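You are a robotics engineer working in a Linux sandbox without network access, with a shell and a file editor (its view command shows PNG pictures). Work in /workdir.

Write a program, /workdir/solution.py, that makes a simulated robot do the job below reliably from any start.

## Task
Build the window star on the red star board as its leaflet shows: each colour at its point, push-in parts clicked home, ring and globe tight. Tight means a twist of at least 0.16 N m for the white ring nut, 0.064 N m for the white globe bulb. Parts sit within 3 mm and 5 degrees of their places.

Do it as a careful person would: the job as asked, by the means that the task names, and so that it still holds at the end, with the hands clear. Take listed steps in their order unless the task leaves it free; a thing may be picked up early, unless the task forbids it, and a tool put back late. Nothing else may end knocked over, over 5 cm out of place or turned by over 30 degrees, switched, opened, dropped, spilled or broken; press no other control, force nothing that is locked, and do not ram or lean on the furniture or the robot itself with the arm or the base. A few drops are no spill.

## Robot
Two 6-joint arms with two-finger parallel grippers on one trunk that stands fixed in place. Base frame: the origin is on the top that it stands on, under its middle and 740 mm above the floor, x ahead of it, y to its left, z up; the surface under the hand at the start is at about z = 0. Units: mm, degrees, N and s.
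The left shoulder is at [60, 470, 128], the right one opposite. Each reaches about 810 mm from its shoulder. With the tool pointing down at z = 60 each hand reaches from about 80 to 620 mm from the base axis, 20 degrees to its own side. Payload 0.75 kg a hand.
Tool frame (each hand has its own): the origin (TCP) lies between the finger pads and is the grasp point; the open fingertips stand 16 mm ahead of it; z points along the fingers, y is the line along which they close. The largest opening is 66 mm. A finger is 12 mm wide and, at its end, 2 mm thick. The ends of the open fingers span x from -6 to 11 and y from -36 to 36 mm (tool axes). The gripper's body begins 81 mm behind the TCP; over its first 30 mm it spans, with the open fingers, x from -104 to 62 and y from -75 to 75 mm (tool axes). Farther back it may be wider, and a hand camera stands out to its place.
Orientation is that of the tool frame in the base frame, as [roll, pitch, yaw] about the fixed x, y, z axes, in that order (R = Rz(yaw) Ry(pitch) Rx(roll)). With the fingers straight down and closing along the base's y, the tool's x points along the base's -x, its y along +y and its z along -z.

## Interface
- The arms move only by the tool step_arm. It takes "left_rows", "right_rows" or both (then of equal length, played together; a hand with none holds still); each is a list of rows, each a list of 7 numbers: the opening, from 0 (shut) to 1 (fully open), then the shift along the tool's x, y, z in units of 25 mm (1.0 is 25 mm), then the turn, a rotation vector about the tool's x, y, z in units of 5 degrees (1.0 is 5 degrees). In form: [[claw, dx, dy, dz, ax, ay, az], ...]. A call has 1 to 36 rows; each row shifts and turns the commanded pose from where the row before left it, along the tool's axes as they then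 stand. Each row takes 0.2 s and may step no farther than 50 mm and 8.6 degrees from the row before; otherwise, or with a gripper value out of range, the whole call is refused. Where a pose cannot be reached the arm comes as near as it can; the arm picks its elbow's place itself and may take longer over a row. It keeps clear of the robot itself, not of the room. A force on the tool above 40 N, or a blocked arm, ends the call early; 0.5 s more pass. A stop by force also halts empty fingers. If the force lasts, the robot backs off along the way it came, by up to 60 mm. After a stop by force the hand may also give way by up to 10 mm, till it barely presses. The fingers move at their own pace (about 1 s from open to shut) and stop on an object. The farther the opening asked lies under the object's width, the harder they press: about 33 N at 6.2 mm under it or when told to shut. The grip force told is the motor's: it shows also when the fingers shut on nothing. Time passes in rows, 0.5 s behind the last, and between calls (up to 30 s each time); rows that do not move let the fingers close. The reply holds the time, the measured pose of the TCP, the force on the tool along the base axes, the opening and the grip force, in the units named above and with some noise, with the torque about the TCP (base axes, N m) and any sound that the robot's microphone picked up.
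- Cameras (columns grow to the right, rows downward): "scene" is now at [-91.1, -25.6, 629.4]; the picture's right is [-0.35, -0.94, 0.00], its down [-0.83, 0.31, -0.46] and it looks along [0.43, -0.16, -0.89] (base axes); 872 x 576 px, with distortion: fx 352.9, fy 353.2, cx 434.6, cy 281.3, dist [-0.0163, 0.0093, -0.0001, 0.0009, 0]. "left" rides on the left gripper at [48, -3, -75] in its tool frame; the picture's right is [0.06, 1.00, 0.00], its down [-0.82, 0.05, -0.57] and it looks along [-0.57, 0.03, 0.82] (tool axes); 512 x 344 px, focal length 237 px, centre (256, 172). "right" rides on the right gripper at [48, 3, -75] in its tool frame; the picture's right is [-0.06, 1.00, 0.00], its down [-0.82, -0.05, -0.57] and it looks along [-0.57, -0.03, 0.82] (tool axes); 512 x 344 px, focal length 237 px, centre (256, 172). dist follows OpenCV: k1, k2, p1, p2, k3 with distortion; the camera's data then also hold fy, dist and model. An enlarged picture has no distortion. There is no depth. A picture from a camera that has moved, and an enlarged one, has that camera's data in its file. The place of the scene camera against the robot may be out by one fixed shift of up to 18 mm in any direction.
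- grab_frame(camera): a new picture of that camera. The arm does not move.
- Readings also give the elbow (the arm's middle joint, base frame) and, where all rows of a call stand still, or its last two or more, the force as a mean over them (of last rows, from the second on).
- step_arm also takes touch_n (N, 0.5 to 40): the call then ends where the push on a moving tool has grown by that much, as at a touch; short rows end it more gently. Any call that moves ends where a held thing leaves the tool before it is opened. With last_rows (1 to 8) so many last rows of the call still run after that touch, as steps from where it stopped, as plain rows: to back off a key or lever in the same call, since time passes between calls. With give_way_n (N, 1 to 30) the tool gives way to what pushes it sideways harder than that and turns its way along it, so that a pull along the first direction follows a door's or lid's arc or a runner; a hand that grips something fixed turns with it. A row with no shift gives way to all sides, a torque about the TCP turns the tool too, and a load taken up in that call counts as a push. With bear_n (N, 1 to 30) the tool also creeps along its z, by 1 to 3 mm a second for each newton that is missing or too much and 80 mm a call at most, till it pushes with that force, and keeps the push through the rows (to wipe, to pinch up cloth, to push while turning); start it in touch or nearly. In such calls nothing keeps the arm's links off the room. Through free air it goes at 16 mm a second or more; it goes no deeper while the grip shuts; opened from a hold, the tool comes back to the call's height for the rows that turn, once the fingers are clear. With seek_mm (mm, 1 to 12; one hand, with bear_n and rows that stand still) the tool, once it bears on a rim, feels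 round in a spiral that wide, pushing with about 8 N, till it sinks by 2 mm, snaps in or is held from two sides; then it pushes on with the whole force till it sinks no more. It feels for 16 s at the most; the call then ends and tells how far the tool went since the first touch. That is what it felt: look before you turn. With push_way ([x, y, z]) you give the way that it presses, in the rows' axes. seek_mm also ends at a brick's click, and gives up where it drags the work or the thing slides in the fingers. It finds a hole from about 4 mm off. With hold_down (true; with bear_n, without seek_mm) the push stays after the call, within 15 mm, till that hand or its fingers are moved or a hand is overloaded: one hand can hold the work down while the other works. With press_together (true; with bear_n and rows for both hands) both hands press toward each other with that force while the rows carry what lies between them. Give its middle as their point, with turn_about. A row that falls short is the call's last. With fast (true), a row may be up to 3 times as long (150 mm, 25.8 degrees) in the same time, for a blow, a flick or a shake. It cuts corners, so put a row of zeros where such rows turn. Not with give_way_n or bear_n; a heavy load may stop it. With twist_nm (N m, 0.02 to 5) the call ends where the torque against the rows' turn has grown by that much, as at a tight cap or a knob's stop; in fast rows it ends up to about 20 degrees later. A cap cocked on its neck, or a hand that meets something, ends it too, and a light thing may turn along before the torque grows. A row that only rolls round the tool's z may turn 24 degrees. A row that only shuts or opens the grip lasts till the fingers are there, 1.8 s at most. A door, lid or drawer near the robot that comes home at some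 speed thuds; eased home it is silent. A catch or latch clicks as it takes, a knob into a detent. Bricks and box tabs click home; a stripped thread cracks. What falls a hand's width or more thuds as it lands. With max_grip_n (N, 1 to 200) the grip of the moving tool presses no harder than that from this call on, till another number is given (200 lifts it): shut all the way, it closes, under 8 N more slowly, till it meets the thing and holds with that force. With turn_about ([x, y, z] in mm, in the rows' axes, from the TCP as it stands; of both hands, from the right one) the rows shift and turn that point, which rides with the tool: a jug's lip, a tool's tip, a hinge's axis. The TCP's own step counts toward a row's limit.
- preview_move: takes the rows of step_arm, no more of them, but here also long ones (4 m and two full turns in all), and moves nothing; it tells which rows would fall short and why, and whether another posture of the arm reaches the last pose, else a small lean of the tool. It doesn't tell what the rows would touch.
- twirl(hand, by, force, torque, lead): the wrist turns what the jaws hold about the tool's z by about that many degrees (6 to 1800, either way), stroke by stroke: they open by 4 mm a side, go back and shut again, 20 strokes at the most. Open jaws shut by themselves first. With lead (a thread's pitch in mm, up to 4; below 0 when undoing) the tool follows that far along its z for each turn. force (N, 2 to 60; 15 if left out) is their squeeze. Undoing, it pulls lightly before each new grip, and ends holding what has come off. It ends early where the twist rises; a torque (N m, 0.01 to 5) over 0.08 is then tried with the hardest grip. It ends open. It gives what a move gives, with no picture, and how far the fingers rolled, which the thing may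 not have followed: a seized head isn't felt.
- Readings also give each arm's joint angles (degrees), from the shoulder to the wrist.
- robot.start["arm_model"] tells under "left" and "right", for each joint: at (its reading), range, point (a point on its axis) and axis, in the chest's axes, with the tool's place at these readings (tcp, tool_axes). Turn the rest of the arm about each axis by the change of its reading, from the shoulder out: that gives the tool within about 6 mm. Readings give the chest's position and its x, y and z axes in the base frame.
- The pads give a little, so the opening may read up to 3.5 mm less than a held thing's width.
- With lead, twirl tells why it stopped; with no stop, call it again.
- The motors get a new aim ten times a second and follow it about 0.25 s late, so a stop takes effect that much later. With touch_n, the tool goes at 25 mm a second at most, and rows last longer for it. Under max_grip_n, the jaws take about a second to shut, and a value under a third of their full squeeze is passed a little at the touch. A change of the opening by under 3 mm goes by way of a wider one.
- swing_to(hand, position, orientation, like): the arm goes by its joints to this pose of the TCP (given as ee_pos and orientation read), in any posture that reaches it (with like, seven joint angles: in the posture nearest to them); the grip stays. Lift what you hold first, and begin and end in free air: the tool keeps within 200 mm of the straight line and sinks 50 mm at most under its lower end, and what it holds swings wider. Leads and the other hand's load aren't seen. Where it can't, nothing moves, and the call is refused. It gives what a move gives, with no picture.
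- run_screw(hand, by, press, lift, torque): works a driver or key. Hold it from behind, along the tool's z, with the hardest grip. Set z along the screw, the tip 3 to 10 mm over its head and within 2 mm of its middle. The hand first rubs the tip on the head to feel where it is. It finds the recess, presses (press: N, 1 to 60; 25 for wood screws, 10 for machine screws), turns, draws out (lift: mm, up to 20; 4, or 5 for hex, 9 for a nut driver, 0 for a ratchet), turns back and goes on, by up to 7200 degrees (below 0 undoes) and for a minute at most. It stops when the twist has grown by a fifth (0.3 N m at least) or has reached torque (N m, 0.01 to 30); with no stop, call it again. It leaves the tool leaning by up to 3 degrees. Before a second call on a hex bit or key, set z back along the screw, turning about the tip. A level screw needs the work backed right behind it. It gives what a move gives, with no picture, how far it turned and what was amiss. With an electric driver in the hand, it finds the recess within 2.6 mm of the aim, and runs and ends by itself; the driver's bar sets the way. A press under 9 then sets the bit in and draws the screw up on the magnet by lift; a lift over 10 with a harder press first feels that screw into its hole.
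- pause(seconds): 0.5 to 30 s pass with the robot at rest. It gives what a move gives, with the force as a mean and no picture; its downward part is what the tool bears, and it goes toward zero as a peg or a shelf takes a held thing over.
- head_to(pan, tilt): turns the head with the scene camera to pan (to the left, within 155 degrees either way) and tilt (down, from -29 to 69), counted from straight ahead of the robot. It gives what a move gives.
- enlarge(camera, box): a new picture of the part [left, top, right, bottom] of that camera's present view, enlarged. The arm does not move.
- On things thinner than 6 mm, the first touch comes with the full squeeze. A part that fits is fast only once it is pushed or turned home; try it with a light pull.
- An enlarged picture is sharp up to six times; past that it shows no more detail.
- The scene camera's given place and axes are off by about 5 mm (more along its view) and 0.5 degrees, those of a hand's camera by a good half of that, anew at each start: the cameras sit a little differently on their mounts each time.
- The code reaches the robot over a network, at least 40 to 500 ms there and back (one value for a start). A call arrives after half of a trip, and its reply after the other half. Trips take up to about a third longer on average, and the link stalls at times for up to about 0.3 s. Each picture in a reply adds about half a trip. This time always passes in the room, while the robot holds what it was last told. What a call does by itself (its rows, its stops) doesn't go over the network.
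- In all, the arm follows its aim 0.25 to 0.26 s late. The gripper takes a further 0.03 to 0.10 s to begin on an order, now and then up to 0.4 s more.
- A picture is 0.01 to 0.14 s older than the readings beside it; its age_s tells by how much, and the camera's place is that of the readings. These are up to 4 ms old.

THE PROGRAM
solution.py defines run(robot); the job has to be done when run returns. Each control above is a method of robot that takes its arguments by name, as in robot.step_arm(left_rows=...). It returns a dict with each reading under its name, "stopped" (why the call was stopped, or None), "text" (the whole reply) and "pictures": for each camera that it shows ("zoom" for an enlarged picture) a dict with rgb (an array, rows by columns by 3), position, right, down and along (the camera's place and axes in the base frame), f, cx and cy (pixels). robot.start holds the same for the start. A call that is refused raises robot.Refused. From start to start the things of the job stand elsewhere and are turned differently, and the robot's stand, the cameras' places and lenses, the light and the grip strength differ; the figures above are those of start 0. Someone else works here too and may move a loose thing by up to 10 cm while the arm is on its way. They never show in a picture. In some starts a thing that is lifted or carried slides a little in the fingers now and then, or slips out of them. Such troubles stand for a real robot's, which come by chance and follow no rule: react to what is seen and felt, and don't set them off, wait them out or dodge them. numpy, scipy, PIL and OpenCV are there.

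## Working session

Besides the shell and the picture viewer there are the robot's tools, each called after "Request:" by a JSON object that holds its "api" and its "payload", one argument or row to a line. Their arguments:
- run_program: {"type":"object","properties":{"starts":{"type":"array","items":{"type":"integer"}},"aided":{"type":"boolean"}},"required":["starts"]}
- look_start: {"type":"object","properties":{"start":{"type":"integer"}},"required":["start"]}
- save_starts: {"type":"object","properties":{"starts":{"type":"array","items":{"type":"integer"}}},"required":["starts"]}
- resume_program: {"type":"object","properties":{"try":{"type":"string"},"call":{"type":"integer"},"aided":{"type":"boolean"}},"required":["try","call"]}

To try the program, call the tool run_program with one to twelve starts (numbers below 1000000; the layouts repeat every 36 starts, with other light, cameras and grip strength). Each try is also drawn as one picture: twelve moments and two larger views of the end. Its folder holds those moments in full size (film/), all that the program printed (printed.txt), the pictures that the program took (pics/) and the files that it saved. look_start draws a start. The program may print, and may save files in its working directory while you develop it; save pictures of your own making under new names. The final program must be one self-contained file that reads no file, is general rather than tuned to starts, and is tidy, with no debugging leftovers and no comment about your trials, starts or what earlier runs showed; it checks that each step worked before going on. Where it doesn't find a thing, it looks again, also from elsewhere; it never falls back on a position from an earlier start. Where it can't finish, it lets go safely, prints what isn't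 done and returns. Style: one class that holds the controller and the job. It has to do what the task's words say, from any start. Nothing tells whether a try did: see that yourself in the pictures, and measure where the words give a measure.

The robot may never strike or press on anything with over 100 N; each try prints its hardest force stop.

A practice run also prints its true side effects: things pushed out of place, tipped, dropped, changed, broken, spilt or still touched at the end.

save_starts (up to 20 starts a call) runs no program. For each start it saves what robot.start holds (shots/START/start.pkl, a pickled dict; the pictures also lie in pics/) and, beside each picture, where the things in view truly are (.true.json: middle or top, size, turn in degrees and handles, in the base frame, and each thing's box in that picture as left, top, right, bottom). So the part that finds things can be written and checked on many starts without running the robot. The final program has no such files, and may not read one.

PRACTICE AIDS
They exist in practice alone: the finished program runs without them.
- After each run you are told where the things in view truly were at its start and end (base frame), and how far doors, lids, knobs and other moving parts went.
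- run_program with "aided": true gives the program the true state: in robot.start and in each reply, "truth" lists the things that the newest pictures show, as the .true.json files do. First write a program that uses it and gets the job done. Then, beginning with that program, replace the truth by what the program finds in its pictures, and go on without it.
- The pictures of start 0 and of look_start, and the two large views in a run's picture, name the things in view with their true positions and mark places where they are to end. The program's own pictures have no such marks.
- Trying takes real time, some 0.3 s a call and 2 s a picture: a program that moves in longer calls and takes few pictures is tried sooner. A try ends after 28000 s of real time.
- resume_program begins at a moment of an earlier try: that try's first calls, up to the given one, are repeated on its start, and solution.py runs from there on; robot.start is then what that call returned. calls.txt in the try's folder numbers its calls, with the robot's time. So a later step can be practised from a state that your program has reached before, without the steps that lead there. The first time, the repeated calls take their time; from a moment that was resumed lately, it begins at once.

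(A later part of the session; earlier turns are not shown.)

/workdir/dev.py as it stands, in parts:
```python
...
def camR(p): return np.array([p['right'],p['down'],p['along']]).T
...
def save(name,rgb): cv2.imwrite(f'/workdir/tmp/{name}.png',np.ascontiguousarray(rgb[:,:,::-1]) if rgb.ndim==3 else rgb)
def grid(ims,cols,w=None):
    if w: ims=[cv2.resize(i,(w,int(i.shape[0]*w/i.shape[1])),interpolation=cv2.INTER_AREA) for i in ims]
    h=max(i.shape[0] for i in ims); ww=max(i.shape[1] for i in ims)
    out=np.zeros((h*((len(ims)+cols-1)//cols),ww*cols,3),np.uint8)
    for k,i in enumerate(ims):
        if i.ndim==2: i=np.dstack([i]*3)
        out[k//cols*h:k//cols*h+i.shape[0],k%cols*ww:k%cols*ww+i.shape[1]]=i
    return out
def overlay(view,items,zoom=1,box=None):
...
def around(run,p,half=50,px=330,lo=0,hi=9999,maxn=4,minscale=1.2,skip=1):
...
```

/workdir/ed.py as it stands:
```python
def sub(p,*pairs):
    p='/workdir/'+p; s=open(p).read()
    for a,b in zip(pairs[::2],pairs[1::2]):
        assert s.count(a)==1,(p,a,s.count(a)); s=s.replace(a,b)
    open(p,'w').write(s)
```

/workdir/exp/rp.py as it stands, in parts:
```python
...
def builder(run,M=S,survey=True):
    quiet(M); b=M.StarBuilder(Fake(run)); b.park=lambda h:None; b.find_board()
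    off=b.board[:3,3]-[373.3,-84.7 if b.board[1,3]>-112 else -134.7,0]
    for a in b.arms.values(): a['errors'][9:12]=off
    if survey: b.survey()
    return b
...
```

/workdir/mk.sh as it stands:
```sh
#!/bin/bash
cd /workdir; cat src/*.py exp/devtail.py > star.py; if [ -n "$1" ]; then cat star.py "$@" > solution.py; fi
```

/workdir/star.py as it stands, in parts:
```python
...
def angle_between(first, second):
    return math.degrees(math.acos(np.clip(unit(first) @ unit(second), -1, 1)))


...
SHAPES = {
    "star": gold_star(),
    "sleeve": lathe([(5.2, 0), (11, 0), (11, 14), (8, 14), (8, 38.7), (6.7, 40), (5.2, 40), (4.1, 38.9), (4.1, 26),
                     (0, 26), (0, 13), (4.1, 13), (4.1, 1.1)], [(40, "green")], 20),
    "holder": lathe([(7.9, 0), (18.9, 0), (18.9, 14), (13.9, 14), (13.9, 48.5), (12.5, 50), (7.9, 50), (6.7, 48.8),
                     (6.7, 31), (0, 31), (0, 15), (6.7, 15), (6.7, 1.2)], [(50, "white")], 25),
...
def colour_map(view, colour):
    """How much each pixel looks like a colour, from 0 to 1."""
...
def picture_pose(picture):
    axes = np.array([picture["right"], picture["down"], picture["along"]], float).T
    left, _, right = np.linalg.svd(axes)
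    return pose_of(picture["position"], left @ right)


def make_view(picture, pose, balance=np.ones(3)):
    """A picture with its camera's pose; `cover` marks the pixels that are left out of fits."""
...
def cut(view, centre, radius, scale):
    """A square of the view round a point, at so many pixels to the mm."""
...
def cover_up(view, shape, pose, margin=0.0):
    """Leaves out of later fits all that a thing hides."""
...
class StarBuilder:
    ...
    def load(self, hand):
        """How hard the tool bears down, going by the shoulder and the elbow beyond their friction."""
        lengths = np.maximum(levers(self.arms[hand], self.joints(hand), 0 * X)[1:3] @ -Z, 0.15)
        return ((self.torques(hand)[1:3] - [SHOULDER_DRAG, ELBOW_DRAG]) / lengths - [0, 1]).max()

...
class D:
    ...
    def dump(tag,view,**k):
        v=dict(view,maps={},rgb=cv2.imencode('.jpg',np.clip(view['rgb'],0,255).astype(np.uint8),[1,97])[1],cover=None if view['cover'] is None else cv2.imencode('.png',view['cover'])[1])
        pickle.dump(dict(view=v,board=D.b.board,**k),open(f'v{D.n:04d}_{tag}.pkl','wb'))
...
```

```bash
cd /workdir && cat src/g_control.py
```

```text
# ---------------------------------------------------------------- the job

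# What is raised where a step does not work out, or a picture cannot be made sense of.
TROUBLES = (RuntimeError, ValueError, cv2.error)


class StarBuilder:
    """The controller and the job."""

    def __init__(self, robot):
        self.robot = robot
        self.reading = robot.start
        self.arms = {hand: new_arm(robot.start, hand) for hand in SIDE}
        self.balance = {camera: np.ones(3) for camera in ("scene", *SIDE)}
        self.overview = None
        self.scene_fix = np.eye(4)
        self.bench = self.board = None
        self.parts = []
        self.failed = []
        self.last_seen = None
        self.heard = Counter()

    # ------------------------------------------------------------ moving

    def call(self, control, **arguments):
        try:
            reply = getattr(self.robot, control)(**arguments)
        except self.robot.Refused as refusal:
            raise RuntimeError(str(refusal)) from refusal
        self.heard.update(re.findall("[a-z]+", str(reply.get("heard") or "")))
        if "clock" in reply:
            self.reading = reply
            for hand, arm in self.arms.items():
                arm["read"] = read_pose(reply, hand)
        D.call(self, control, arguments, reply)  #dev
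        return reply

    def joints(self, hand):
        return backward(self.arms[hand], self.arms[hand]["read"])

    def tool(self, hand):
        return tool_at(self.arms[hand], self.joints(hand))

    def width(self, hand):
        return self.reading[f"{hand}_gripper_width"]

    def torques(self, hand):
        """What the joints up to the elbow put out beyond holding the arm."""
        arm = self.arms[hand]
        return -levers(arm, self.joints(hand), -Z * arm["hand"]) @ self.reading[f"{hand}_wrist_force"]

    def load(self, hand):
        """How hard the tool bears down, going by the shoulder and the elbow beyond their friction."""
        lengths = np.maximum(levers(self.arms[hand], self.joints(hand), 0 * X)[1:3] @ -Z, 0.15)
        return ((self.torques(hand)[1:3] - [SHOULDER_DRAG, ELBOW_DRAG]) / lengths - [0, 1]).max()

    def follow(self, hand, path, pace, free=True, rest=0, **options):
        """Drives the joints through a list of readings at up to `pace` mm a row.

        Each joint is aimed ahead by its friction. `free` says that the move ends in free air,
        where the slack of the joints can be measured anew.
        """
        arm, last = self.arms[hand], self.joints(hand)
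        aims = [arm["aim"]]
        for joints in path:
            arm["lead"] = np.clip(arm["lead"] + (joints - last) / 0.1, -1, 1)
            start, end, last = aims[-1], forward(arm, joints + arm["slack"] + arm["lead"] * FRICTION), joints
            step = step_between(start, end)
            count = math.ceil(max(np.linalg.norm(step[:3]) / pace, np.linalg.norm(step[3:]) / 8.4, 1))
            aims += [moved(start, step * (k + 1) / count) for k in range(count)]
        aims += aims[-1:] * rest
        for first in range(0, len(aims) - 1, 36):
            part = aims[first:first + 37]
            steps = [inverse(start) @ end for start, end in zip(part, part[1:])]
            rows = [np.r_[arm["opening"] / FULL_OPENING, step[:3, 3] / 25, turn_of(step) / 5].tolist()
                    for step in steps]
            stopped = self.call("step_arm", **{f"{hand}_rows": rows}, **options)["stopped"]
            if stopped:
                self.forget_aim(hand)
                raise RuntimeError(stopped)
        arm["aim"] = aims[-1]
        if free and self.load(hand) < 4:
            self.learn_slack(hand, last)

    def learn_slack(self, hand, wanted):
        arm = self.arms[hand]
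        arm["slack"] = np.clip(arm["slack"] + wanted - self.joints(hand), USUAL_SLACK - 2, USUAL_SLACK + 2)
        self.forget_aim(hand)

    def forget_aim(self, hand):
        """Reckons the aim anew from where the arm rests."""
        arm = self.arms[hand]
        arm["aim"] = forward(arm, self.joints(hand) + arm["slack"] + arm["lead"] * FRICTION)

    def ease(self, hand):
        """Takes the push off where the tool stands."""
        arm = self.arms[hand]
        arm["lead"] = np.zeros(6)
        for _ in range(3):
            joints, ahead = self.joints(hand), backward(arm, arm["aim"]) - self.joints(hand)
            ahead[1:3] = (arm["slack"] + self.torques(hand) / STIFFNESS)[1:3]
            arm["aim"] = forward(arm, joints + ahead)
            self.follow(hand, [joints], 15, free=False)
            if self.load(hand) < 0.5:
                return

    def move(self, hand, goal, pace=20, **options):
        """Moves the tool along a straight line."""
        start = self.tool(hand)
        step = step_between(start, goal)
        count = math.ceil(max(np.linalg.norm(step[:3]) / (0.8 * pace), np.linalg.norm(step[3:]) / 7, 1))
        path = [joints_for(self.arms[hand], moved(start, step * (k + 1) / count)) for k in range(count)]
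        if any(joints is None for joints in path):
            raise RuntimeError("out of reach")
        self.follow(hand, path, pace, **options)

    def swing(self, hand, stops):
        """Moves the joints evenly from posture to posture."""
        arm, path = self.arms[hand], [self.joints(hand)]
        for stop in stops:
            poses = [forward(arm, joints) for joints in np.linspace(path[-1], stop, 9)]
            steps = np.array([step_between(first, second) for first, second in zip(poses, poses[1:])])
            rows = max(np.linalg.norm(steps[:, :3], axis=1).max() / 4.5, np.linalg.norm(steps[:, 3:], axis=1).max())
            path += list(np.linspace(path[-1], stop, math.ceil(rows - 0.01) + 1)[1:])
        self.follow(hand, path[1:], 48, rest=1)

    def roll(self, hand, degrees, pace, rest=0, **options):
        """Turns the last joint alone; tells whether a twist stopped it."""
        arm, count = self.arms[hand], max(math.ceil(abs(degrees) / pace), 1)
        rows = [[arm["opening"] / FULL_OPENING, 0, 0, 0, 0, 0, angle / 5]
                for angle in [degrees / count] * count + [0] * rest]
        stopped = self.call("step_arm", **{f"{hand}_rows": rows}, **options)["stopped"]
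        arm["aim"] = arm["read"] if stopped else arm["aim"] @ pose_of(0 * X, turn(Z * degrees))
        return bool(stopped)

    def room(self, without=None):
        """All that the hands have to keep clear of."""
        balls = [balls_of(part["kind"], part["pose"]) for part in self.parts if part is not without]
        posts = [(0, 0, 55, 700)]
        for arm in self.arms.values():
            x, y, _ = arm["shoulder"] + arm["errors"][9:12]
            posts += [(x, y, 106, 10), (x, y, 68, 80), (x, y, 50, 150)]
        edge = [carry(self.bench, [LEAFLET_FOOT, LEAFLET_END, 0] + turn(Y * LEAFLET_LEAN) @ Z * up)
                for up in range(0, 310, 15)]
        studs = [carry(self.board, pin + Z * 30) for pin in (*PINS, 0 * X)]
        balls += [(*point, 7) for point in edge + studs] + [(*carry(self.board, (-40, y, 30)), 3) for y in (14, -14)]
        deck = self.board[2, 3] + (STAR_TOP if self.part_on(STAR_STEP) else BOARD_TOP)
        return {"bench": self.bench, "deck": deck, "posts": posts, "balls": np.vstack(balls), "failed": self.failed}

    def travel(self, hand, goal):
        """Takes the tool, and what it holds, to a pose by a clear way."""
        arm, joints = self.arms[hand], joints_for(self.arms[hand], goal)
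        if joints is None:
            raise RuntimeError("out of reach")
        part = arm["part"]
        load = None if part is None else balls_of(part["kind"], arm["held"])
        opening = max(self.width(hand), arm["opening"])
        self.swing(hand, route(self.room(part), arm, self.joints(hand), joints, opening, load))

    def grip(self, hand, opening, squeeze=200):
        self.arms[hand]["opening"] = float(np.clip(opening, 0, FULL_OPENING))
        rows = [[self.arms[hand]["opening"] / FULL_OPENING, 0, 0, 0, 0, 0, 0]]
        self.call("step_arm", **{f"{hand}_rows": rows}, max_grip_n=squeeze)

    def lower(self, hand, goal, point, tolerance, rounds=3, run_in=7):
        """Brings the tool down in short steps, steering a point that rides with it onto its place.

        The joints stick when they change direction, so they are kept going one way. It ends early
        where the tool is held up.
        """
        def miss():
            return carry(goal, point) - carry(self.tool(hand), point)

        for attempt in range(rounds):
            if attempt or -miss()[2] < run_in + 5:
                self.move(hand, shifted(goal, Z * (run_in + 11)))
            self.move(hand, shifted(goal, Z * run_in), 8, rest=1)
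            for height in (*range(run_in - 2, 4, -2), 3.4, 2, 0.8, -0.2):
                if self.load(hand) > 4 or -miss()[2] > height + 11:
                    D.note('  HELD UP', miss(), self.load(hand))  #dev
                    return
                self.move(hand, shifted(self.tool(hand), miss() + Z * height), rest=1)
                D.note('  lower', miss(), self.load(hand))  #dev
                if height <= 2 and np.linalg.norm(miss()[:2]) < tolerance + 0.2 * attempt:
                    return

    # ------------------------------------------------------------ looking

    def zoom(self, camera, view, centre, radius):
        """An enlarged picture of a ball round a point."""
        size = np.array(view["rgb"].shape[1::-1])
        pixels = project(view, centre + radius * np.r_[view["pose"][:3, :2].T, -view["pose"][:3, :2].T])
        half = size / 2 * np.clip((np.ptp(pixels, axis=0) / size).max(), 1 / 6, 1)
        middle = np.clip(project(view, centre), half, size - half)
        box = [round(value) for value in (*(middle - half), *(middle + half))]
        return self.call("enlarge", camera=camera, box=box)["pictures"]["zoom"]

    def turn_head(self, pan, tilt):
        self.call("head_to", pan=pan, tilt=tilt)
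        self.overview = self.call("grab_frame", camera="scene")["pictures"]["scene"]

    def scene_view(self, centre, radius):
        wide = make_view(self.overview, self.scene_fix @ picture_pose(self.overview))
        picture = self.zoom("scene", wide, centre, radius)
        return make_view(picture, self.scene_fix @ picture_pose(picture), self.balance["scene"])

    def hand_view(self, hand, centre=None, radius=None):
        """A picture from a hand's camera, enlarged round a point if one is given."""
        arm = self.arms[hand]
        if centre is None:
            picture = self.call("grab_frame", camera=hand)["pictures"][hand]
        else:
            wide = make_view(arm["picture"], self.tool(hand) @ true_mount(arm))
            picture = self.zoom(hand, wide, centre, radius)
        arm["read"] = shifted(picture_pose(picture), -arm["camera_shift"]) @ inverse(arm["mount"])
        view = make_view(picture, self.tool(hand) @ true_mount(arm), self.balance[hand])
        view["cover"] = finger_cover(view, self.tool(hand), self.width(hand))
        return view

    def rebalance(self, camera, view):
        gains = white_balance(view["rgb"])
        if gains is not None:
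            self.balance[camera] = self.balance[camera] * gains
            view.update(rgb=view["rgb"] * gains.astype(np.float32), maps={})

    def find_board(self):
        """Turns the head until the board is found."""
        if self.board is not None: return  #dev
        for pan, tilt in ((-15, 52), (5, 45), (-40, 45), (40, 55), (-75, 55)):
            self.turn_head(pan, tilt)
            if self.locate_board():
                return
        raise RuntimeError("the star board is not in sight")

    def locate_board(self):
        """Measures the board in the head's present view and levels the camera by it; tells whether it was there."""
        view = make_view(self.overview, picture_pose(self.overview))
        self.rebalance("scene", view)
        patches = blobs(cv2.morphologyEx(colour_map(view, "board"), cv2.MORPH_CLOSE, np.ones((3, 3))) > 0.5, 300)
        for patch in patches[:3]:
            centre = on_level(view, patch, BOARD_TOP).mean(axis=0)
            close = self.scene_view(centre, 170)
            self.rebalance("scene", close)
            found = max((fit([close], BOARD, pose_of(centre - Z * BOARD_TOP, turn(Z * yaw)), [20, 20, 20, 1, 1, 15],
                             [8, 6, 4, 2, 1, 1]) for yaw in (0, -20, 20)), key=lambda found: found["count"])
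            if found["share"] < 0.5:
                continue
            views = [close] + [self.scene_view(carry(found["pose"], Y * side), 190) for side in (300, -300)]
            found = fit(views, BOARD_AND_MAT, found["pose"], [20, 20, 20, 1, 1, 3], [4, 2, 1, 1, 0.6, 0.6])
            self.bench = self.board = pose_of(found["pose"][:3, 3] * [1, 1, 0], turn(Z * bearing(found["pose"][:3, 0])))
            self.scene_fix, self.last_seen = self.board @ inverse(found["pose"]), self.board[:3, 3]
            self.arms["right"]["wall"] = carry(self.bench, (-350, WALL, 0))[1]
            D.note('board', found["pose"][:3, 3], turn_of(found["pose"]), found["share"])  #dev
            return True
        return False

    def follow_board(self):
        """Looks whether the board has been shifted or lifted, and goes on from where it lies now."""
        star = self.part_on(STAR_STEP)
        shape, pose = (SHAPES["star"], star["pose"]) if star else (BOARD, self.board)
        view = self.scene_view(pose[:3, 3], 150)
        for part in self.parts:
            if part["kind"] != "star":
                cover_up(view, SHAPES[part["kind"]], part["pose"], 2)
        found = fit_widely(view, shape, pose, [10, 10, 10, 3, 3, 5], 30)
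        change = found["pose"] @ inverse(pose)
        D.note('follow', step_between(pose, found["pose"]), found["share"], np.linalg.norm(carry(found["pose"], PINS) - carry(pose, PINS), axis=1).max()); D.dump('follow_star', view, pose=found["pose"], shape=shape)  #dev
        if found["share"] > 0.65 and np.linalg.norm(carry(found["pose"], PINS) - carry(pose, PINS), axis=1).max() > 6:
            self.board = change @ self.board
            for part in self.parts:
                part["pose"] = change @ part["pose"] if part["placed"] else part["pose"]

    def sight_board(self, hand, view, reach=0):
        """Where this hand's camera sees the board, which may seem up to `reach` off; None if it does not."""
        arm, doubt = self.arms[hand], np.array([3, 3, 3, 0.7, 0.7, 0.7])
        found = fit([view], BOARD, self.board, doubt, [2, 1, 0.6, 0.6])
        if reach:
            found = fit_widely(view, BOARD, self.board, 6 * doubt, reach)
        D.note('sight', step_between(self.board, found["pose"]), found["share"], found["count"])  #dev
        if found["share"] < 0.65 or found["count"] < 30:
            return None
        seen = inverse(view["pose"]) @ found["pose"]
        arm["sightings"].append({"joints": self.joints(hand), "seen": seen, "target": self.board,
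                                 "weight": weight_of(found, [0.4, 0.4, 0.4, 0.15, 0.15, 0.15])})
        for _ in range(2):
            calibrate(arm)
        view["pose"] = self.tool(hand) @ true_mount(arm)
        return view["pose"] @ seen

    def sight_fingers(self, hand, view):
        """Measures where the camera sits on the hand."""
        arm = self.arms[hand]
        inside = dict(view, pose=true_mount(arm), cover=0 * view["cover"])
        found = fit([inside], finger_drawing(self.width(hand)), np.eye(4),
                    [3, 3, 3, 0.3, 0.3, 0.3], [3, 2, 1, 0.5, 0.4])
        D.note('fingers', step_between(np.eye(4), found["pose"]), found["share"])  #dev
        if found["share"] > 0.6:
            seen = inverse(inside["pose"]) @ found["pose"]
            arm["sightings"].append({"joints": None, "seen": seen, "target": np.eye(4),
                                     "weight": weight_of(found, [0.2, 0.2, 0.2, 0.2, 0.2, 0.2])})
            calibrate(arm)
            view["pose"] = self.tool(hand) @ true_mount(arm)
            view["cover"] = finger_cover(view, self.tool(hand), self.width(hand))

    def calibrate_arm(self, hand):
        """Looks at the board from several sides."""
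        arm = self.arms[hand]
        outward = bearing(self.board[:3, 3] - arm["shoulder"])
        beyond = max(np.linalg.norm((self.board[:3, 3] - arm["shoulder"])[:2]) - 500, 0)
        stands, seen = ((0, 150, 0, 0), (20, 125, 5, -70), (-30, 110, 0, 70), (130, 125, 20, 0)), 0
        for back, height, tilt, roll in 2 * stands:
            position = self.board[:3, 3] - heading(outward) * (back + 0.35 * beyond) + Z * height
            rotation = turn(Z * outward) @ turn(Y * -(tilt + 0.14 * beyond)) @ DOWN @ turn(Z * roll)
            self.travel(hand, pose_of(position, rotation))
            view = self.hand_view(hand)
            self.rebalance(hand, view)
            self.sight_fingers(hand, view)
            seen += self.sight_board(hand, view, 75) is not None
            if seen == len(stands):
                return
        if seen < 2:
            arm.update(sightings=[], errors=0 * arm["errors"])
            raise RuntimeError(f"the {hand} hand's camera does not make out the board")

    def park(self, hand):
        """Takes an arm out of the head camera's sight and out of the other arm's way."""
        arm = self.arms[hand]
        goal = pose_of(arm["shoulder"] + [190, 0, 200], DOWN)
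        if self.board is None:
            self.swing(hand, [joints_for(arm, goal)])
        elif np.abs(step_between(self.tool(hand), goal)).max() > 25:
            self.travel(hand, goal)

    def use(self, hand):
        self.park("left" if hand == "right" else "right")
        if not self.arms[hand]["sightings"]:
            self.calibrate_arm(hand)

    def loose(self, kind):
        return [part for part in self.parts if part["kind"] == kind and not part["placed"]]

    def doubts(self, part):
        """How often a grip has failed at this part's place."""
        return sum(np.linalg.norm(carry(tool, PINCH) - part["pose"][:3, 3]) < 18 for tool in self.failed)

    def survey(self):
        """Looks the bench over with the head camera until all loose parts are accounted for."""
        for hand in self.arms:
            self.park(hand)
        self.parts = [part for part in self.parts if part["placed"]]
        wanted = Counter(place["kind"] for place in STEPS) - Counter(part["kind"] for part in self.parts)
        room, found, shift = self.room(), [], 25 * heading(140 * len(self.failed)) * bool(self.failed)
        for tile, radius in [((10, 290, 20), 240), *((tile, 140) for tile in TILES), ((0, 0, 20), 300)]:
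            sure = [part for part in found if part["merit"] > 0.88]
            lacking = wanted - Counter(part["kind"] for part in sure)
            kinds = [kind for kind in lacking if (kind == "star") == (radius > 200)]
            if kinds:
                view = self.scene_view(carry(self.bench, tile) + shift, radius)
                D.dump('tile', view)  #dev
                seen = find_parts(room, view, kinds, self.parts + sure)
                for part in seen:
                    part["merit"] -= 0.1 * max(self.doubts(part) - 1, 0)
                found = distinct(found + seen)
        for part in found:
            wanted[part["kind"]] -= 1
            if wanted[part["kind"]] >= 0 or part["merit"] > 0.88:
                self.parts.append(part)
        D.parts(self)  #dev

    def look_round(self, kind, point, distance, radius):
        """Looks for a part round a point with the nearer hand's camera; returns it, or None."""
        hand = "right" if point[1] < 60 else "left"
        tool = plan_look(self.room(), self.arms[hand], point, distance)
        if tool is None:
            return None
        self.use(hand)
        self.arms[hand]["opening"] = FULL_OPENING
        self.travel(hand, tool)
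        view = self.hand_view(hand, point, radius)
        known = [part for part in self.parts if part["placed"] or part["kind"] != kind]
        seen = find_parts(self.room(), view, [kind], known)
        D.note('round', kind, point, [(round(p["merit"], 2), p["pose"][:3, 3], D.err(kind, p["pose"])) for p in seen]); D.dump('round_' + kind, view, pose=seen[0]["pose"] if seen else pose_of(point))  #dev
        return max(seen, key=lambda part: part["merit"] - np.linalg.norm(part["pose"][:3, 3] - point) / 200,
                   default=None)

    def search(self, kind, last_seen):
        """Looks for a part with the head camera, then with the hands' cameras."""
        self.survey()
        self.follow_board()
        if any(part["merit"] > 0.65 and self.doubts(part) < 3 for part in self.loose(kind)):
            return
        points = [carry(self.bench, (x, y, 20)) for x in (100, -50, -200) for y in range(-480, 400, 165)]
        for point in [last_seen, *sorted(points, key=lambda point: np.linalg.norm(point - last_seen))]:
            part = self.look_round(kind, point * [1, 1, 0] + Z * 25, 270, 125)
            if part and part["merit"] > 0.7:
                self.parts = [other for other in self.parts
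                              if other["placed"] or not overlap(part, other, 20 if other["kind"] == kind else 12)]
                self.parts.append(part)
                if self.doubts(part) < 3 or part["merit"] > 0.88:
                    return
```

```bash
cd /workdir && cat exp/rp.py exp/t3.py dev.py exp/devtail.py exp/none.py; ls runs | tail -14; ls runs/031_start34 runs/031_start34/pics | head -60
```

```text
# replay find_board + survey from a try's saved pictures
import sys; sys.path[:0]=['/workdir','/workdir/tmp']
from dev import *
import star as S, time
def quiet(M):
    M.D.note=M.D.parts=M.D.call=M.D.state=lambda *a:None; M.D.dump=lambda *a,**k:None
class Fake:
    Refused=KeyError
    def __init__(s,run):
        s.start=pickle.load(open('/workdir/shots/0/start.pkl','rb')); s.dir=f"/workdir/runs/{run.replace('.','_start')}/pics"
        s.Z=[]
        for f in glob.glob(s.dir+'/*zoom.json'):
            j=json.load(open(f))
            if j['position'][2]>550: s.Z.append((int(os.path.basename(f).split('_')[0]),j,f))
        s.Z.sort(key=lambda z:z[0]); s.lo=0; s.hi=s.Z[0][0]
        for n,_,_ in s.Z:
            if n==s.hi+1: s.hi=n
        s.over=load(sorted(glob.glob(s.dir+'/00[1-9]_scene.png'))[0])
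    def head_to(s,**k): return {}
    def grab_frame(s,camera): return {'pictures':{'scene':s.over}}
    def enlarge(s,camera,box):
        o=s.over; d=camR(o)@[((box[0]+box[2])/2-o['cx'])/o['f'],((box[1]+box[3])/2-o['cy'])/o['f'],1]; f=o['f']*872/(box[2]-box[0])
        n,j,fn=min((z for z in s.Z if s.lo<=z[0]<=s.hi),key=lambda z:S.angle_between(d,np.array(z[1]['along']))+3*abs(np.log(z[1]['f']/f)))
        s.last=n; return {'pictures':{'zoom':load(fn.replace('.json','.png'))}}
def builder(run,M=S,survey=True):
    quiet(M); b=M.StarBuilder(Fake(run)); b.park=lambda h:None; b.find_board()
    off=b.board[:3,3]-[373.3,-84.7 if b.board[1,3]>-112 else -134.7,0]
    for a in b.arms.values(): a['errors'][9:12]=off
    if survey: b.survey()
    return b
def show(b): return '; '.join(f"{p['kind']} {p['pose'][:3,3].round().astype(int)} m{p['merit']:.2f} t{S.angle_between(S.Z,p['pose'][:3,2]):.0f}{'+'*len(p['others'])}" for p in b.parts)
if __name__=='__main__':
    for r in sys.argv[1:]: print(r,show(builder(r)),flush=True)
# replay a survey from its tile dumps with old and new code
import sys; sys.path[:0]=['/workdir','/workdir/exp','/workdir/tmp']
from dev import *
import star as S, star_old as O, re
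class R: start={}
def replay(M,r,k):
    st=sorted(int(re.findall(r'\[(\d+)',l)[0]) for l in open(r+'/log.txt') if 'STATE survey' in l); n=st[k]; lo=st[k-1] if k else 0
    b=M.StarBuilder.__new__(M.StarBuilder); b.robot=R; M.D.restore(b,f'{r}/state{n}.pkl')
    M.D.note=M.D.parts=lambda *a:None; M.D.dump=lambda *a,**k:None
    V=[undump(f)['view'] for f in sorted(glob.glob(r+'/v*tile.pkl')) if lo<int(os.path.basename(f)[1:5])<=n]
    last=V[-1]; b.park=lambda h:None; b.scene_view=lambda *a:V.pop(0) if V else last
    b.survey(); return b
if __name__=='__main__':
  for spec in sys.argv[1:]:
    r,k=spec.split(':'); r='runs/'+r.replace('.','_start')
    f=lambda b:{(p['kind'],tuple(int(x) for x in p['pose'][:3,3].round()),round(float(p['merit']),1),len(p['others'])) for p in b.parts if not p['placed']}
    a,b=f(replay(O,r,int(k))),f(replay(S,r,int(k))); print(spec,len(a),len(b),'old',a-b,'new',b-a,flush=True)
import json, pickle, numpy as np, cv2, glob, os
from scipy.spatial.transform import Rotation as Rot
np.set_printoptions(precision=2, suppress=True, linewidth=170)
def load(path):
    p=json.load(open(path.replace('.png','.json')))
    for k in ('position','right','down','along'): p[k]=np.array(p[k])
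    p['rgb']=cv2.imread(path)[:,:,::-1].copy()
    return p
def camR(p): return np.array([p['right'],p['down'],p['along']]).T
def onplane(p,uv,z):
    uv=np.atleast_2d(uv).astype(float)
    d=np.c_[(uv[:,0]-p['cx'])/p['f'],(uv[:,1]-p['cy'])/p.get('fy',p['f']),np.ones(len(uv))]@camR(p).T
    return p['position']+d*((z-p['position'][2])/d[:,2])[:,None]
def proj(p,X):
    c=(np.atleast_2d(X)-p['position'])@camR(p)
    return np.c_[c[:,0]/c[:,2]*p['f']+p['cx'],c[:,1]/c[:,2]*p.get('fy',p['f'])+p['cy']]
def save(name,rgb): cv2.imwrite(f'/workdir/tmp/{name}.png',np.ascontiguousarray(rgb[:,:,::-1]) if rgb.ndim==3 else rgb)
def grid(ims,cols,w=None):
    if w: ims=[cv2.resize(i,(w,int(i.shape[0]*w/i.shape[1])),interpolation=cv2.INTER_AREA) for i in ims]
    h=max(i.shape[0] for i in ims); ww=max(i.shape[1] for i in ims)
    out=np.zeros((h*((len(ims)+cols-1)//cols),ww*cols,3),np.uint8)
    for k,i in enumerate(ims):
        if i.ndim==2: i=np.dstack([i]*3)
        out[k//cols*h:k//cols*h+i.shape[0],k%cols*ww:k%cols*ww+i.shape[1]]=i
    return out
def overlay(view,items,zoom=1,box=None):
    import star as S
    im=np.clip(view['rgb'],0,255).astype(np.uint8); o=np.zeros(2)
    if box is not None:
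        c=np.round(S.project(view,box[0])).astype(int); h=int(box[1]*view['f']/np.linalg.norm(view['pose'][:3,3]-box[0]))
        im=cv2.copyMakeBorder(im,2000,2000,2000,2000,0)[c[1]-h+2000:c[1]+h+2000,c[0]-h+2000:c[0]+h+2000]; o=c-h; zoom=box[2]/(2*h)
        if im.shape[0]!=2*h or im.shape[1]!=2*h: return np.zeros((box[2],box[2],3),np.uint8)
    im=cv2.resize(im,None,fx=zoom,fy=zoom,interpolation=cv2.INTER_CUBIC)
    for it in items:
        sh,pose=it[:2]; col=it[2] if len(it)>2 else (255,0,255)
        P,T,N,C=S.outline(sh,S.carry(S.inverse(pose),view['pose'][:3,3])); P=S.carry(pose,P)
        if view.get('cover') is not None and len(P): k=S.sample(view['cover'],S.project(view,P))==0; P=P[k]; C=C[k]
        for uv,c in zip((S.project(view,P)-o+.5)*zoom-.5,C):
            if abs(uv).max()<5000: cv2.circle(im,tuple(int(v*16) for v in uv),14,(0,255,255) if c=='inner' else col,-1,cv2.LINE_AA,4)
    return im
def kindof(name):
    w=name.split()
    return {'globe':'globe','push-in':w[0]}.get(w[1],w[-1])
def calls(run):
    out=[]
    with open(f'/workdir/runs/{run}/calls.pkl','rb') as f:
        while True:
            try: out.append(pickle.load(f))
            except EOFError: return out
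def plot(series,w=420,h=300,lim=None,line=False,title=''):
    im=np.full((h,w,3),255,np.uint8); A=np.concatenate(series)
    lo,hi=(A.min(0),A.max(0)) if lim is None else map(np.array,lim)
    f=lambda p:((np.array(p)-lo)/(hi-lo)*[w-20,-(h-20)]+[10,h-10]).astype(int)
    cv2.line(im,tuple(f([lo[0],0])),tuple(f([hi[0],0])),(200,200,200)); cv2.line(im,tuple(f([0,lo[1]])),tuple(f([0,hi[1]])),(200,200,200))
    for k,s in enumerate(series):
        c=[(220,0,0),(0,0,220),(0,150,0),(200,120,0),(150,0,150),(0,150,150)][k%6]
        if line: cv2.polylines(im,[f(s).astype(np.int32)],False,c,1,cv2.LINE_AA)
        for p in f(s): cv2.circle(im,tuple(p),1,c,-1)
    cv2.putText(im,f'{title} x {lo[0]:.1f}..{hi[0]:.1f} y {lo[1]:.1f}..{hi[1]:.1f}',(5,14),0,.45,(0,0,0),1,cv2.LINE_AA); cv2.rectangle(im,(0,0),(w-1,h-1),(0,0,0))
    return im
def ortho(view,c,half,z,res=2,step=20):
    import star as S
    hx,hy=(half,half) if np.isscalar(half) else half
    xs=c[0]+hx-(np.arange(int(2*hx*res))+.5)/res; ys=c[1]+hy-(np.arange(int(2*hy*res))+.5)/res
    P=np.stack(np.broadcast_arrays(xs[:,None],ys[None],z),-1)
    im=np.clip(255*(S.sample(view['rgb'],S.project(view,P))/220)**.7,0,255).astype(np.uint8)
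    for x in range(-1000,1000,step):
        for y in range(-1000,1000,step):
            cv2.circle(im,(int((hy-y)*res),int((hx-x)*res)),2 if x%100==0 and y%100==0 else 1,(255,0,255) if x and y else (0,255,255),-1)
    return im
def dumps(run,pat='*',half=36,px=400,cols=4,name='a',maxn=20):
    import star as S
    ims=[]
    for f in sorted(sum([glob.glob(f'/workdir/runs/{run}/v{p}.pkl') for p in pat.split()],[]))[:maxn]:
        d=undump(f); k=f[:-4].split('_')[-1]; d['view']['rgb']=255*(d['view']['rgb']/230)**.7
        im=overlay(d['view'],[(d.get('shape') or S.SHAPES[k],d['pose'])],box=(d['pose'][:3,3],half if k!='star' else 130,px)); im=cv2.resize(im,(px,px))
        cv2.putText(im,f.split('start')[-1][:-4],(3,14),0,.5,(255,255,0),1,cv2.LINE_AA); ims.append(im)
    save(name,grid(ims,cols))
def undump(f):
    d=pickle.load(open(f,'rb')); v=d['view']
    if v['rgb'].ndim<3:
        v['rgb']=cv2.imdecode(v['rgb'],1)
        if v['cover'] is not None: v['cover']=cv2.imdecode(v['cover'],0)
    if v['cover'] is None: v['cover']=np.zeros(v['rgb'].shape[:2],np.uint8)
    v['rgb']=v['rgb'].astype(np.float32); return d
def survey(s):
    d=pickle.load(open(f'/workdir/data/s{s}.pkl','rb'))
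    for v in d['views']: v['rgb']=cv2.imdecode(v['rgb'],1).astype(np.float32); v['cover']=np.zeros(v['rgb'].shape[:2],np.uint8)
    for t in d['truth']: t['kind']=kindof(t['name']); t['p']=(d['board']@np.r_[np.array(t['centre'])-[373.3,-84.7,0],1])[:3]
    return d
def bestview(d,p):
    import star as S
    return min(d['views'][1:],key=lambda v:(np.abs(S.project(v,p)-[436,288])/[436,288]).max())
def multi(specs,half=40,px=300,cols=5,name='a',prior=False):
    import star as S
    ims=[]
    for spec in specs.split():
        run,pat=spec.split(':'); run=run.replace('.','_start')
        for f in sorted(glob.glob(f'/workdir/runs/{run}/v{pat}*.pkl')):
            d=undump(f); k=f[:-4].split('_')[-1]; d['view']['rgb']=255*(d['view']['rgb']/230)**.7
            if k=='tile': continue
            sh=d.get('shape') or S.SHAPES[k]
            im=overlay(d['view'],[(sh,d['pose'])]+([(sh,d['prior'],(0,255,0))] if prior and 'prior' in d else []),box=(d['pose'][:3,3],half if k!='star' else 130,px)); im=cv2.resize(im,(px,px))
            cv2.putText(im,f.split('start')[-1][:-4],(3,14),0,.5,(255,255,0),1,cv2.LINE_AA); ims.append(im)
    save(name,grid(ims,cols))
def around(run,p,half=50,px=330,lo=0,hi=9999,maxn=4,minscale=1.2,skip=1):
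    ims=[]; p=np.array(p,float)
    for f in sorted(glob.glob(f'/workdir/runs/{run}/pics/*.png'),key=lambda f:int(os.path.basename(f).split('_')[0])):
        n=int(os.path.basename(f).split('_')[0])
        if not lo<=n<=hi: continue
        q=load(f); uv=proj(q,p)[0]; d=(p-q['position'])@q['along']; s=q['f']/d; H,W=q['rgb'].shape[:2]
        if d>0 and s>minscale and 20<uv[0]<W-20 and 20<uv[1]<H-20:
            k=px/(2*half*s); im=cv2.warpAffine(q['rgb'],np.array([[k,0,px/2-k*uv[0]],[0,k,px/2-k*uv[1]]]),(px,px),flags=cv2.INTER_CUBIC)
            im=np.clip(255*(im/230)**.7,0,255).astype(np.uint8); cv2.putText(im,f'{run[-2:]} {n}',(3,14),0,.5,(255,255,0),1); ims.append(im)
            if len(ims)>=maxn*skip: break
    return ims[::skip]


import pickle, time, re, os
np.set_printoptions(precision=2, suppress=True, linewidth=200)
class Abort(Exception): pass
Trouble=RuntimeError
class D:
    troubles=0; max_troubles=8; max_clock=2000
    f=None; seen=[]; n=0; clock=0; log=[]; truth={}; t0=time.time(); b=None
    @staticmethod
    def note(*a):
        if D.f is None: D.f=open('log.txt','a',buffering=1)
        if a[0]=='TROUBLE': D.troubles+=1
        if a[0] in('PLAN','round','TROUBLE') and (D.troubles>D.max_troubles or D.clock>D.max_clock):
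            _print('ABORT',file=D.f); raise Abort('dev cap')
        _print(f'[{D.n} {D.clock:.0f}s]',*[round(float(x),2) if isinstance(x,(float,np.floating)) else x for x in a],file=D.f)
    @staticmethod
    def call(b,name,k,r):
        D.n+=1; D.clock=r.get('clock',D.clock); D.b=b
        for t in r.get('truth') or []: D.truth[(t['name'],t.get('id'))]=t
        D.last_truth=r.get('truth') or getattr(D,'last_truth',[])
        extra={k:v for k,v in r.items() if not k.startswith(('left','right','chest','head')) and k not in('text','clock','truth','pictures','stops so far') and v is not None}
        if 'clock' in r and (extra or name in('twirl',) or 'bear_n' in k): D.note('  >',name,extra,r['text'].split('clock')[0].strip()[:400])
        with open('calls.pkl','ab') as f:
            pickle.dump((name,k,{a:v for a,v in r.items() if a!='pictures'},{h:(m['errors'],m['slack'],m['lead']) for h,m in b.arms.items()}),f)
    @staticmethod
    def state(b,tag=''):
        d={k:v for k,v in b.__dict__.items() if k not in('robot',)}; d['_steps']=STEPS
        pickle.dump(d,open(f'state{D.n}.pkl','wb')); D.note('STATE',tag)
    @staticmethod
    def kindof(name):
        w=name.split(); return {'globe':'globe','push-in':w[0]}.get(w[1],w[-1])
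    @staticmethod
    def true(kind,pose):
        off=D.b.board@pose_of([-373.3,84.7,0]); c=[(carry(off,t['centre']),t) for t in getattr(D,'last_truth',[]) if D.kindof(t['name'])==kind]
        c=[x for x in c if np.linalg.norm(x[0]-pose[:3,3])<45]
        return min(c,key=lambda x:np.linalg.norm(x[0]-pose[:3,3])) if c else None
    @staticmethod
    def err(kind,pose):
        t=D.true(kind,pose); return '' if t is None else f"err {(pose[:3,3]-t[0]).round(1)} tilt {angle_between(Z,pose[:3,2]):.0f}/{t[1]['tilt']}"
    @staticmethod
    def near(kind,pose):
        t=D.true(kind,pose); return '' if t is None else f"T {[int(x) for x in t[1]['centre']]} {t[1]['tilt']} {t[1]['yaw']:.0f}"
    @staticmethod
    def dump(tag,view,**k):
        v=dict(view,maps={},rgb=cv2.imencode('.jpg',np.clip(view['rgb'],0,255).astype(np.uint8),[1,97])[1],cover=None if view['cover'] is None else cv2.imencode('.png',view['cover'])[1])
        pickle.dump(dict(view=v,board=D.b.board,**k),open(f'v{D.n:04d}_{tag}.pkl','wb'))
    @staticmethod
    def restore(b,path):
        b.__dict__.update(pickle.load(open(path,'rb'))); old=b.__dict__.pop('_steps',[]); [p.update(place=STEPS[[q is p['place'] for q in old].index(True)]) for p in b.parts if 'place' in p]; D.b=b; D.last_truth=b.robot.start.get('truth') or b.reading.get('truth') or []; D.n=int(re.findall(r'state(\d+)',path)[0])
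    @staticmethod
    def parts(b):
        D.note('SURVEY',len(b.parts),'; '.join(f"{p['kind']} {p['pose'][:3,3].round().astype(int)} m{p['merit']:.2f} t{angle_between(Z,p['pose'][:3,2]):.0f}{'+'*len(p['others'])}" for p in b.parts if not p['placed']))
        D.state(b,'survey')

import builtins, traceback
_print=builtins.print
def dev_run(robot,body=lambda robot:StarBuilder(robot).build()):
    global print
    print=lambda *a:D.note('PRINT',*a)
    try: body(robot)
    except Abort: _print('ABORT')
    except Exception: _print(traceback.format_exc()[-600:]); D.note('CRASH',traceback.format_exc())
run=dev_run

030_start79
030_start86
031_start30
031_start31
031_start32
031_start33
031_start34
031_start35
031_start72
031_start73
031_start74
031_start76
031_start80
031_start82
runs/031_start34:
calls.txt
film
film.png
pics
printed.txt
solution.py

runs/031_start34/pics:
000_left.json
000_left.png
000_right.json
000_right.png
000_scene.json
000_scene.png
005_scene.json
005_scene.png
006_zoom.json
006_zoom.png
007_zoom.json
007_zoom.png
008_zoom.json
008_zoom.png
009_zoom.json
009_zoom.png
010_zoom.json
010_zoom.png
011_zoom.json
011_zoom.png
013_zoom.json
013_zoom.png
014_zoom.json
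014_zoom.png
015_zoom.json
015_zoom.png
016_zoom.json
016_zoom.png
018_zoom.json
018_zoom.png
019_zoom.json
019_zoom.png
020_zoom.json
020_zoom.png
021_zoom.json
021_zoom.png
022_zoom.json
022_zoom.png
024_zoom.json
024_zoom.png
025_zoom.json
025_zoom.png
026_zoom.json
026_zoom.png
028_zoom.json
028_zoom.png
029_zoom.json
029_zoom.png
030_zoom.json
030_zoom.png
031_zoom.json
```

```bash
cd /workdir && python - <<'E'
from ed import sub
sub('exp/rp.py',"S.angle_between(d,np.array(z[1]['along']))","S.angle_between(d,camR(z[1])@[(436-z[1]['cx'])/z[1]['f'],(288-z[1]['cy'])/z[1]['f'],1])")
E
./mk.sh; python exp/rp.py 031.34; cat runs/031_start34/printed.txt | head -40; python - <<'E'
from dev import *
ims=around('031_start34',(160,-44,5),half=55,px=400,maxn=8,skip=2)
print(len(ims)); save('a',grid(ims,4))
E
```

```text
031.34 yellow [ 442 -344   38] m1.36 t0; purple [ 328 -529   38] m1.33 t0+; blue [ 270 -516   38] m1.28 t0; orange [ 339 -272   38] m1.25 t0; star [332 231  11] m1.16 t0; sleeve [ 323 -494   31] m1.12 t0; cup [ 198 -276    7] m1.12 t0; sleeve [ 177 -335   20] m1.10 t0; nut [ 320 -419   17] m1.07 t0; red [ 183 -180   27] m1.07 t0; globe [ 385 -312   41] m1.07 t0; holder [160 -52  20] m1.03 t106; cup [ 216 -549    7] m1.03 t0; cup [ 418 -413   18] m1.01 t0; sleeve [ 450 -545   20] m1.01 t0; sleeve [165 -17  20] m1.01 t0; sleeve [ 397 -543   20] m1.00 t0+; cup [ 211 -396   13] m1.00 t25+; cup [ 392 -237   18] m0.92 t0+
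glass fuse: the part is nowhere to be seen.
glass fuse: the part is not where it was.
glass fuse: the part is not where it was.
glass fuse: the part is nowhere to be seen.
glass fuse: the part is nowhere to be seen.
glass fuse: the part is not where it was.
glass fuse: the part is nowhere to be seen.
glass fuse: the part is nowhere to be seen.
glass fuse: the part is not where it was.
glass fuse: the part is not where it was.
glass fuse: the part is not where it was.
glass fuse: the part is not where it was.
glass fuse: the part is not where it was.
glass fuse: the part is not where it was.
glass fuse: the part is not where it was.
glass fuse: the part is nowhere to be seen.
Stopped: gave up on the glass fuse.
Not done: 1 glass fuse, 1 white lamp holder, 5 green lamp sleeve, 1 gold star, 1 white ring nut, 5 silver reflector cup, 1 yellow bulb, 1 red bulb, 1 blue bulb, 1 orange bulb, 1 purple bulb, 1 white globe bulb.
8
```

View /workdir/tmp/a.png

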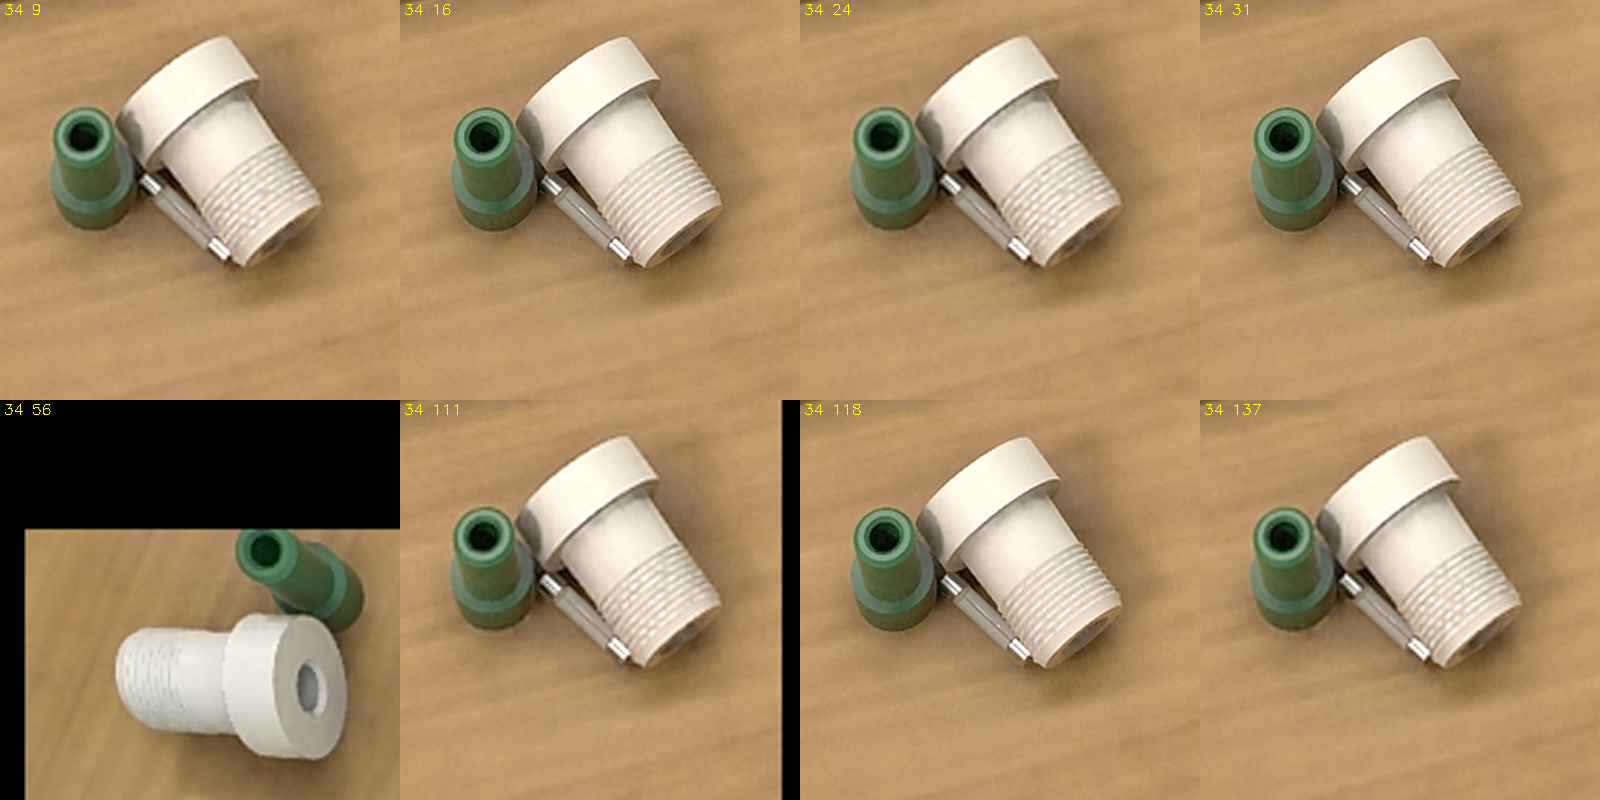

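```bash
cd /workdir && cat > exp/f34.py <<'E'
import sys; sys.path[:0]=['/workdir','/workdir/exp']
from rp import *
b=builder('031.34')
pickle.dump({k:v for k,v in b.__dict__.items() if k!='robot'},open('tmp/b34.pkl','wb'))
ims=[]
for n in (14,16):
    p=load(f'runs/031_start34/pics/{n:03d}_zoom.png')
    v=S.make_view(p,b.scene_fix@S.picture_pose(p),b.balance['scene'])
    for q in b.parts:
        if q['kind']!='star': S.cover_up(v,S.SHAPES[q['kind']],q['pose'],2)
    c=S.cut(v,np.array([152,-38,4.]),44,2.5)
    ims+=[cv2.resize(i,(400,400)) for i in (overlay(dict(c,cover=None),[(S.SHAPES[q['kind']],q['pose']) for q in b.parts],2),(S.colour_map(c,'glass')*255).astype(np.uint8),c['cover'],(S.colour_map(c,'silver')*255).astype(np.uint8))]
save('a',grid(ims,4))
print(b.board)
E
python exp/f34.py
```

```text
Traceback (most recent call last):
  File "/workdir/exp/f34.py", line 4, in <module>
    pickle.dump({k:v for k,v in b.__dict__.items() if k!='robot'},open('tmp/b34.pkl','wb'))
    ~~~~~~~~~~~^^^^^^^^^^^^^^^^^^^^^^^^^^^^^^^^^^^^^^^^^^^^^^^^^^^^^^^^^^^^^^^^^^^^^^^^^^^^
AttributeError: Can't get local object 'builder.<locals>.<lambda>'
```

View /workdir/tmp/a.png

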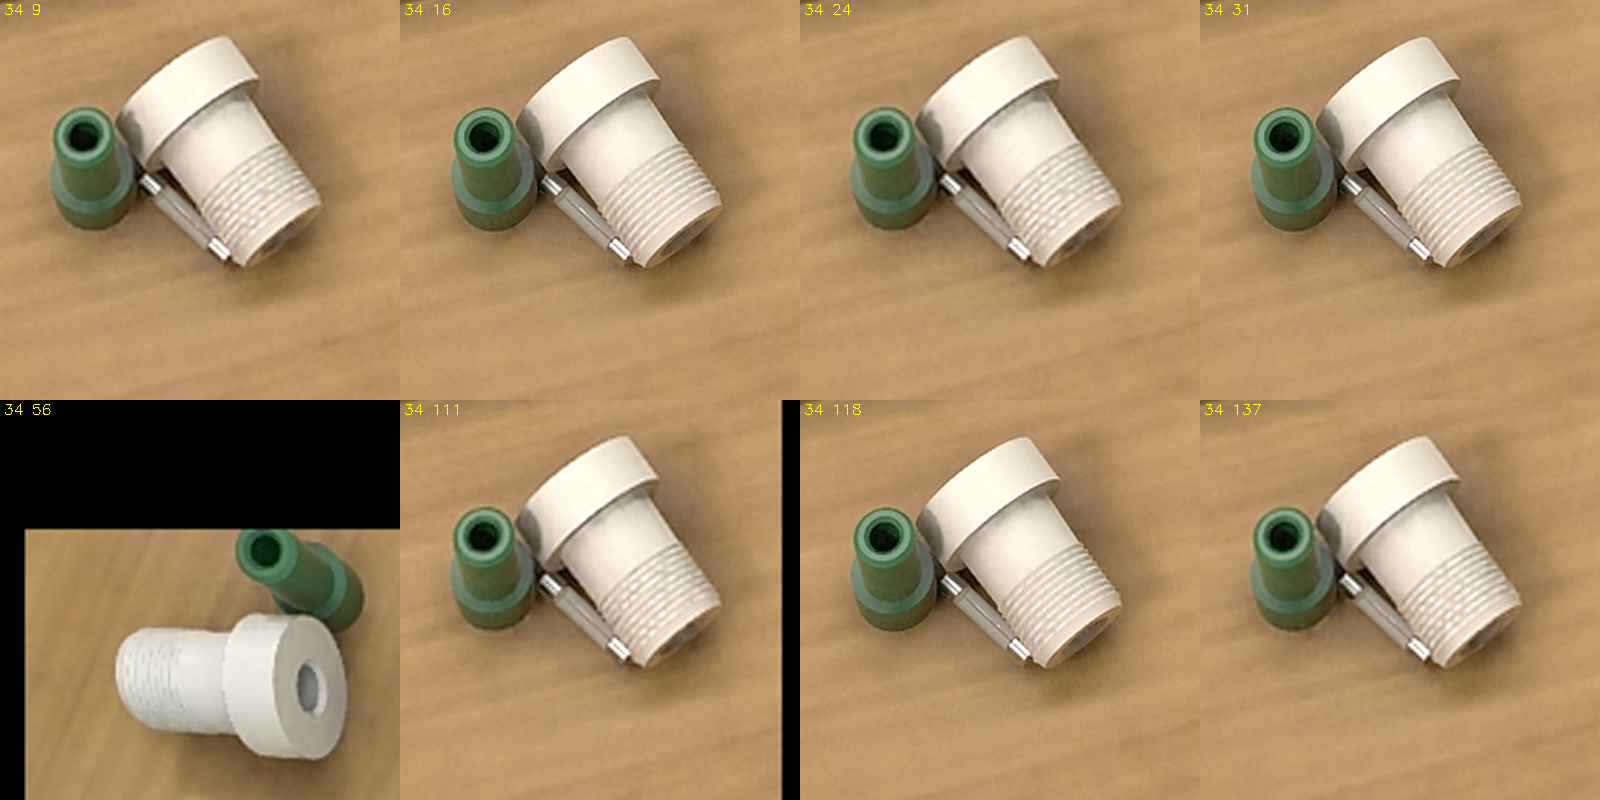

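```bash
cd /workdir && sed -i "s/if k!='robot'/if k not in('robot','park')/" exp/f34.py && python exp/f34.py
```

```text
[[  1.     0.     0.   363.25]
 [ -0.     1.     0.   -80.67]
 [  0.     0.     1.     0.  ]
 [  0.     0.     0.     1.  ]]
```

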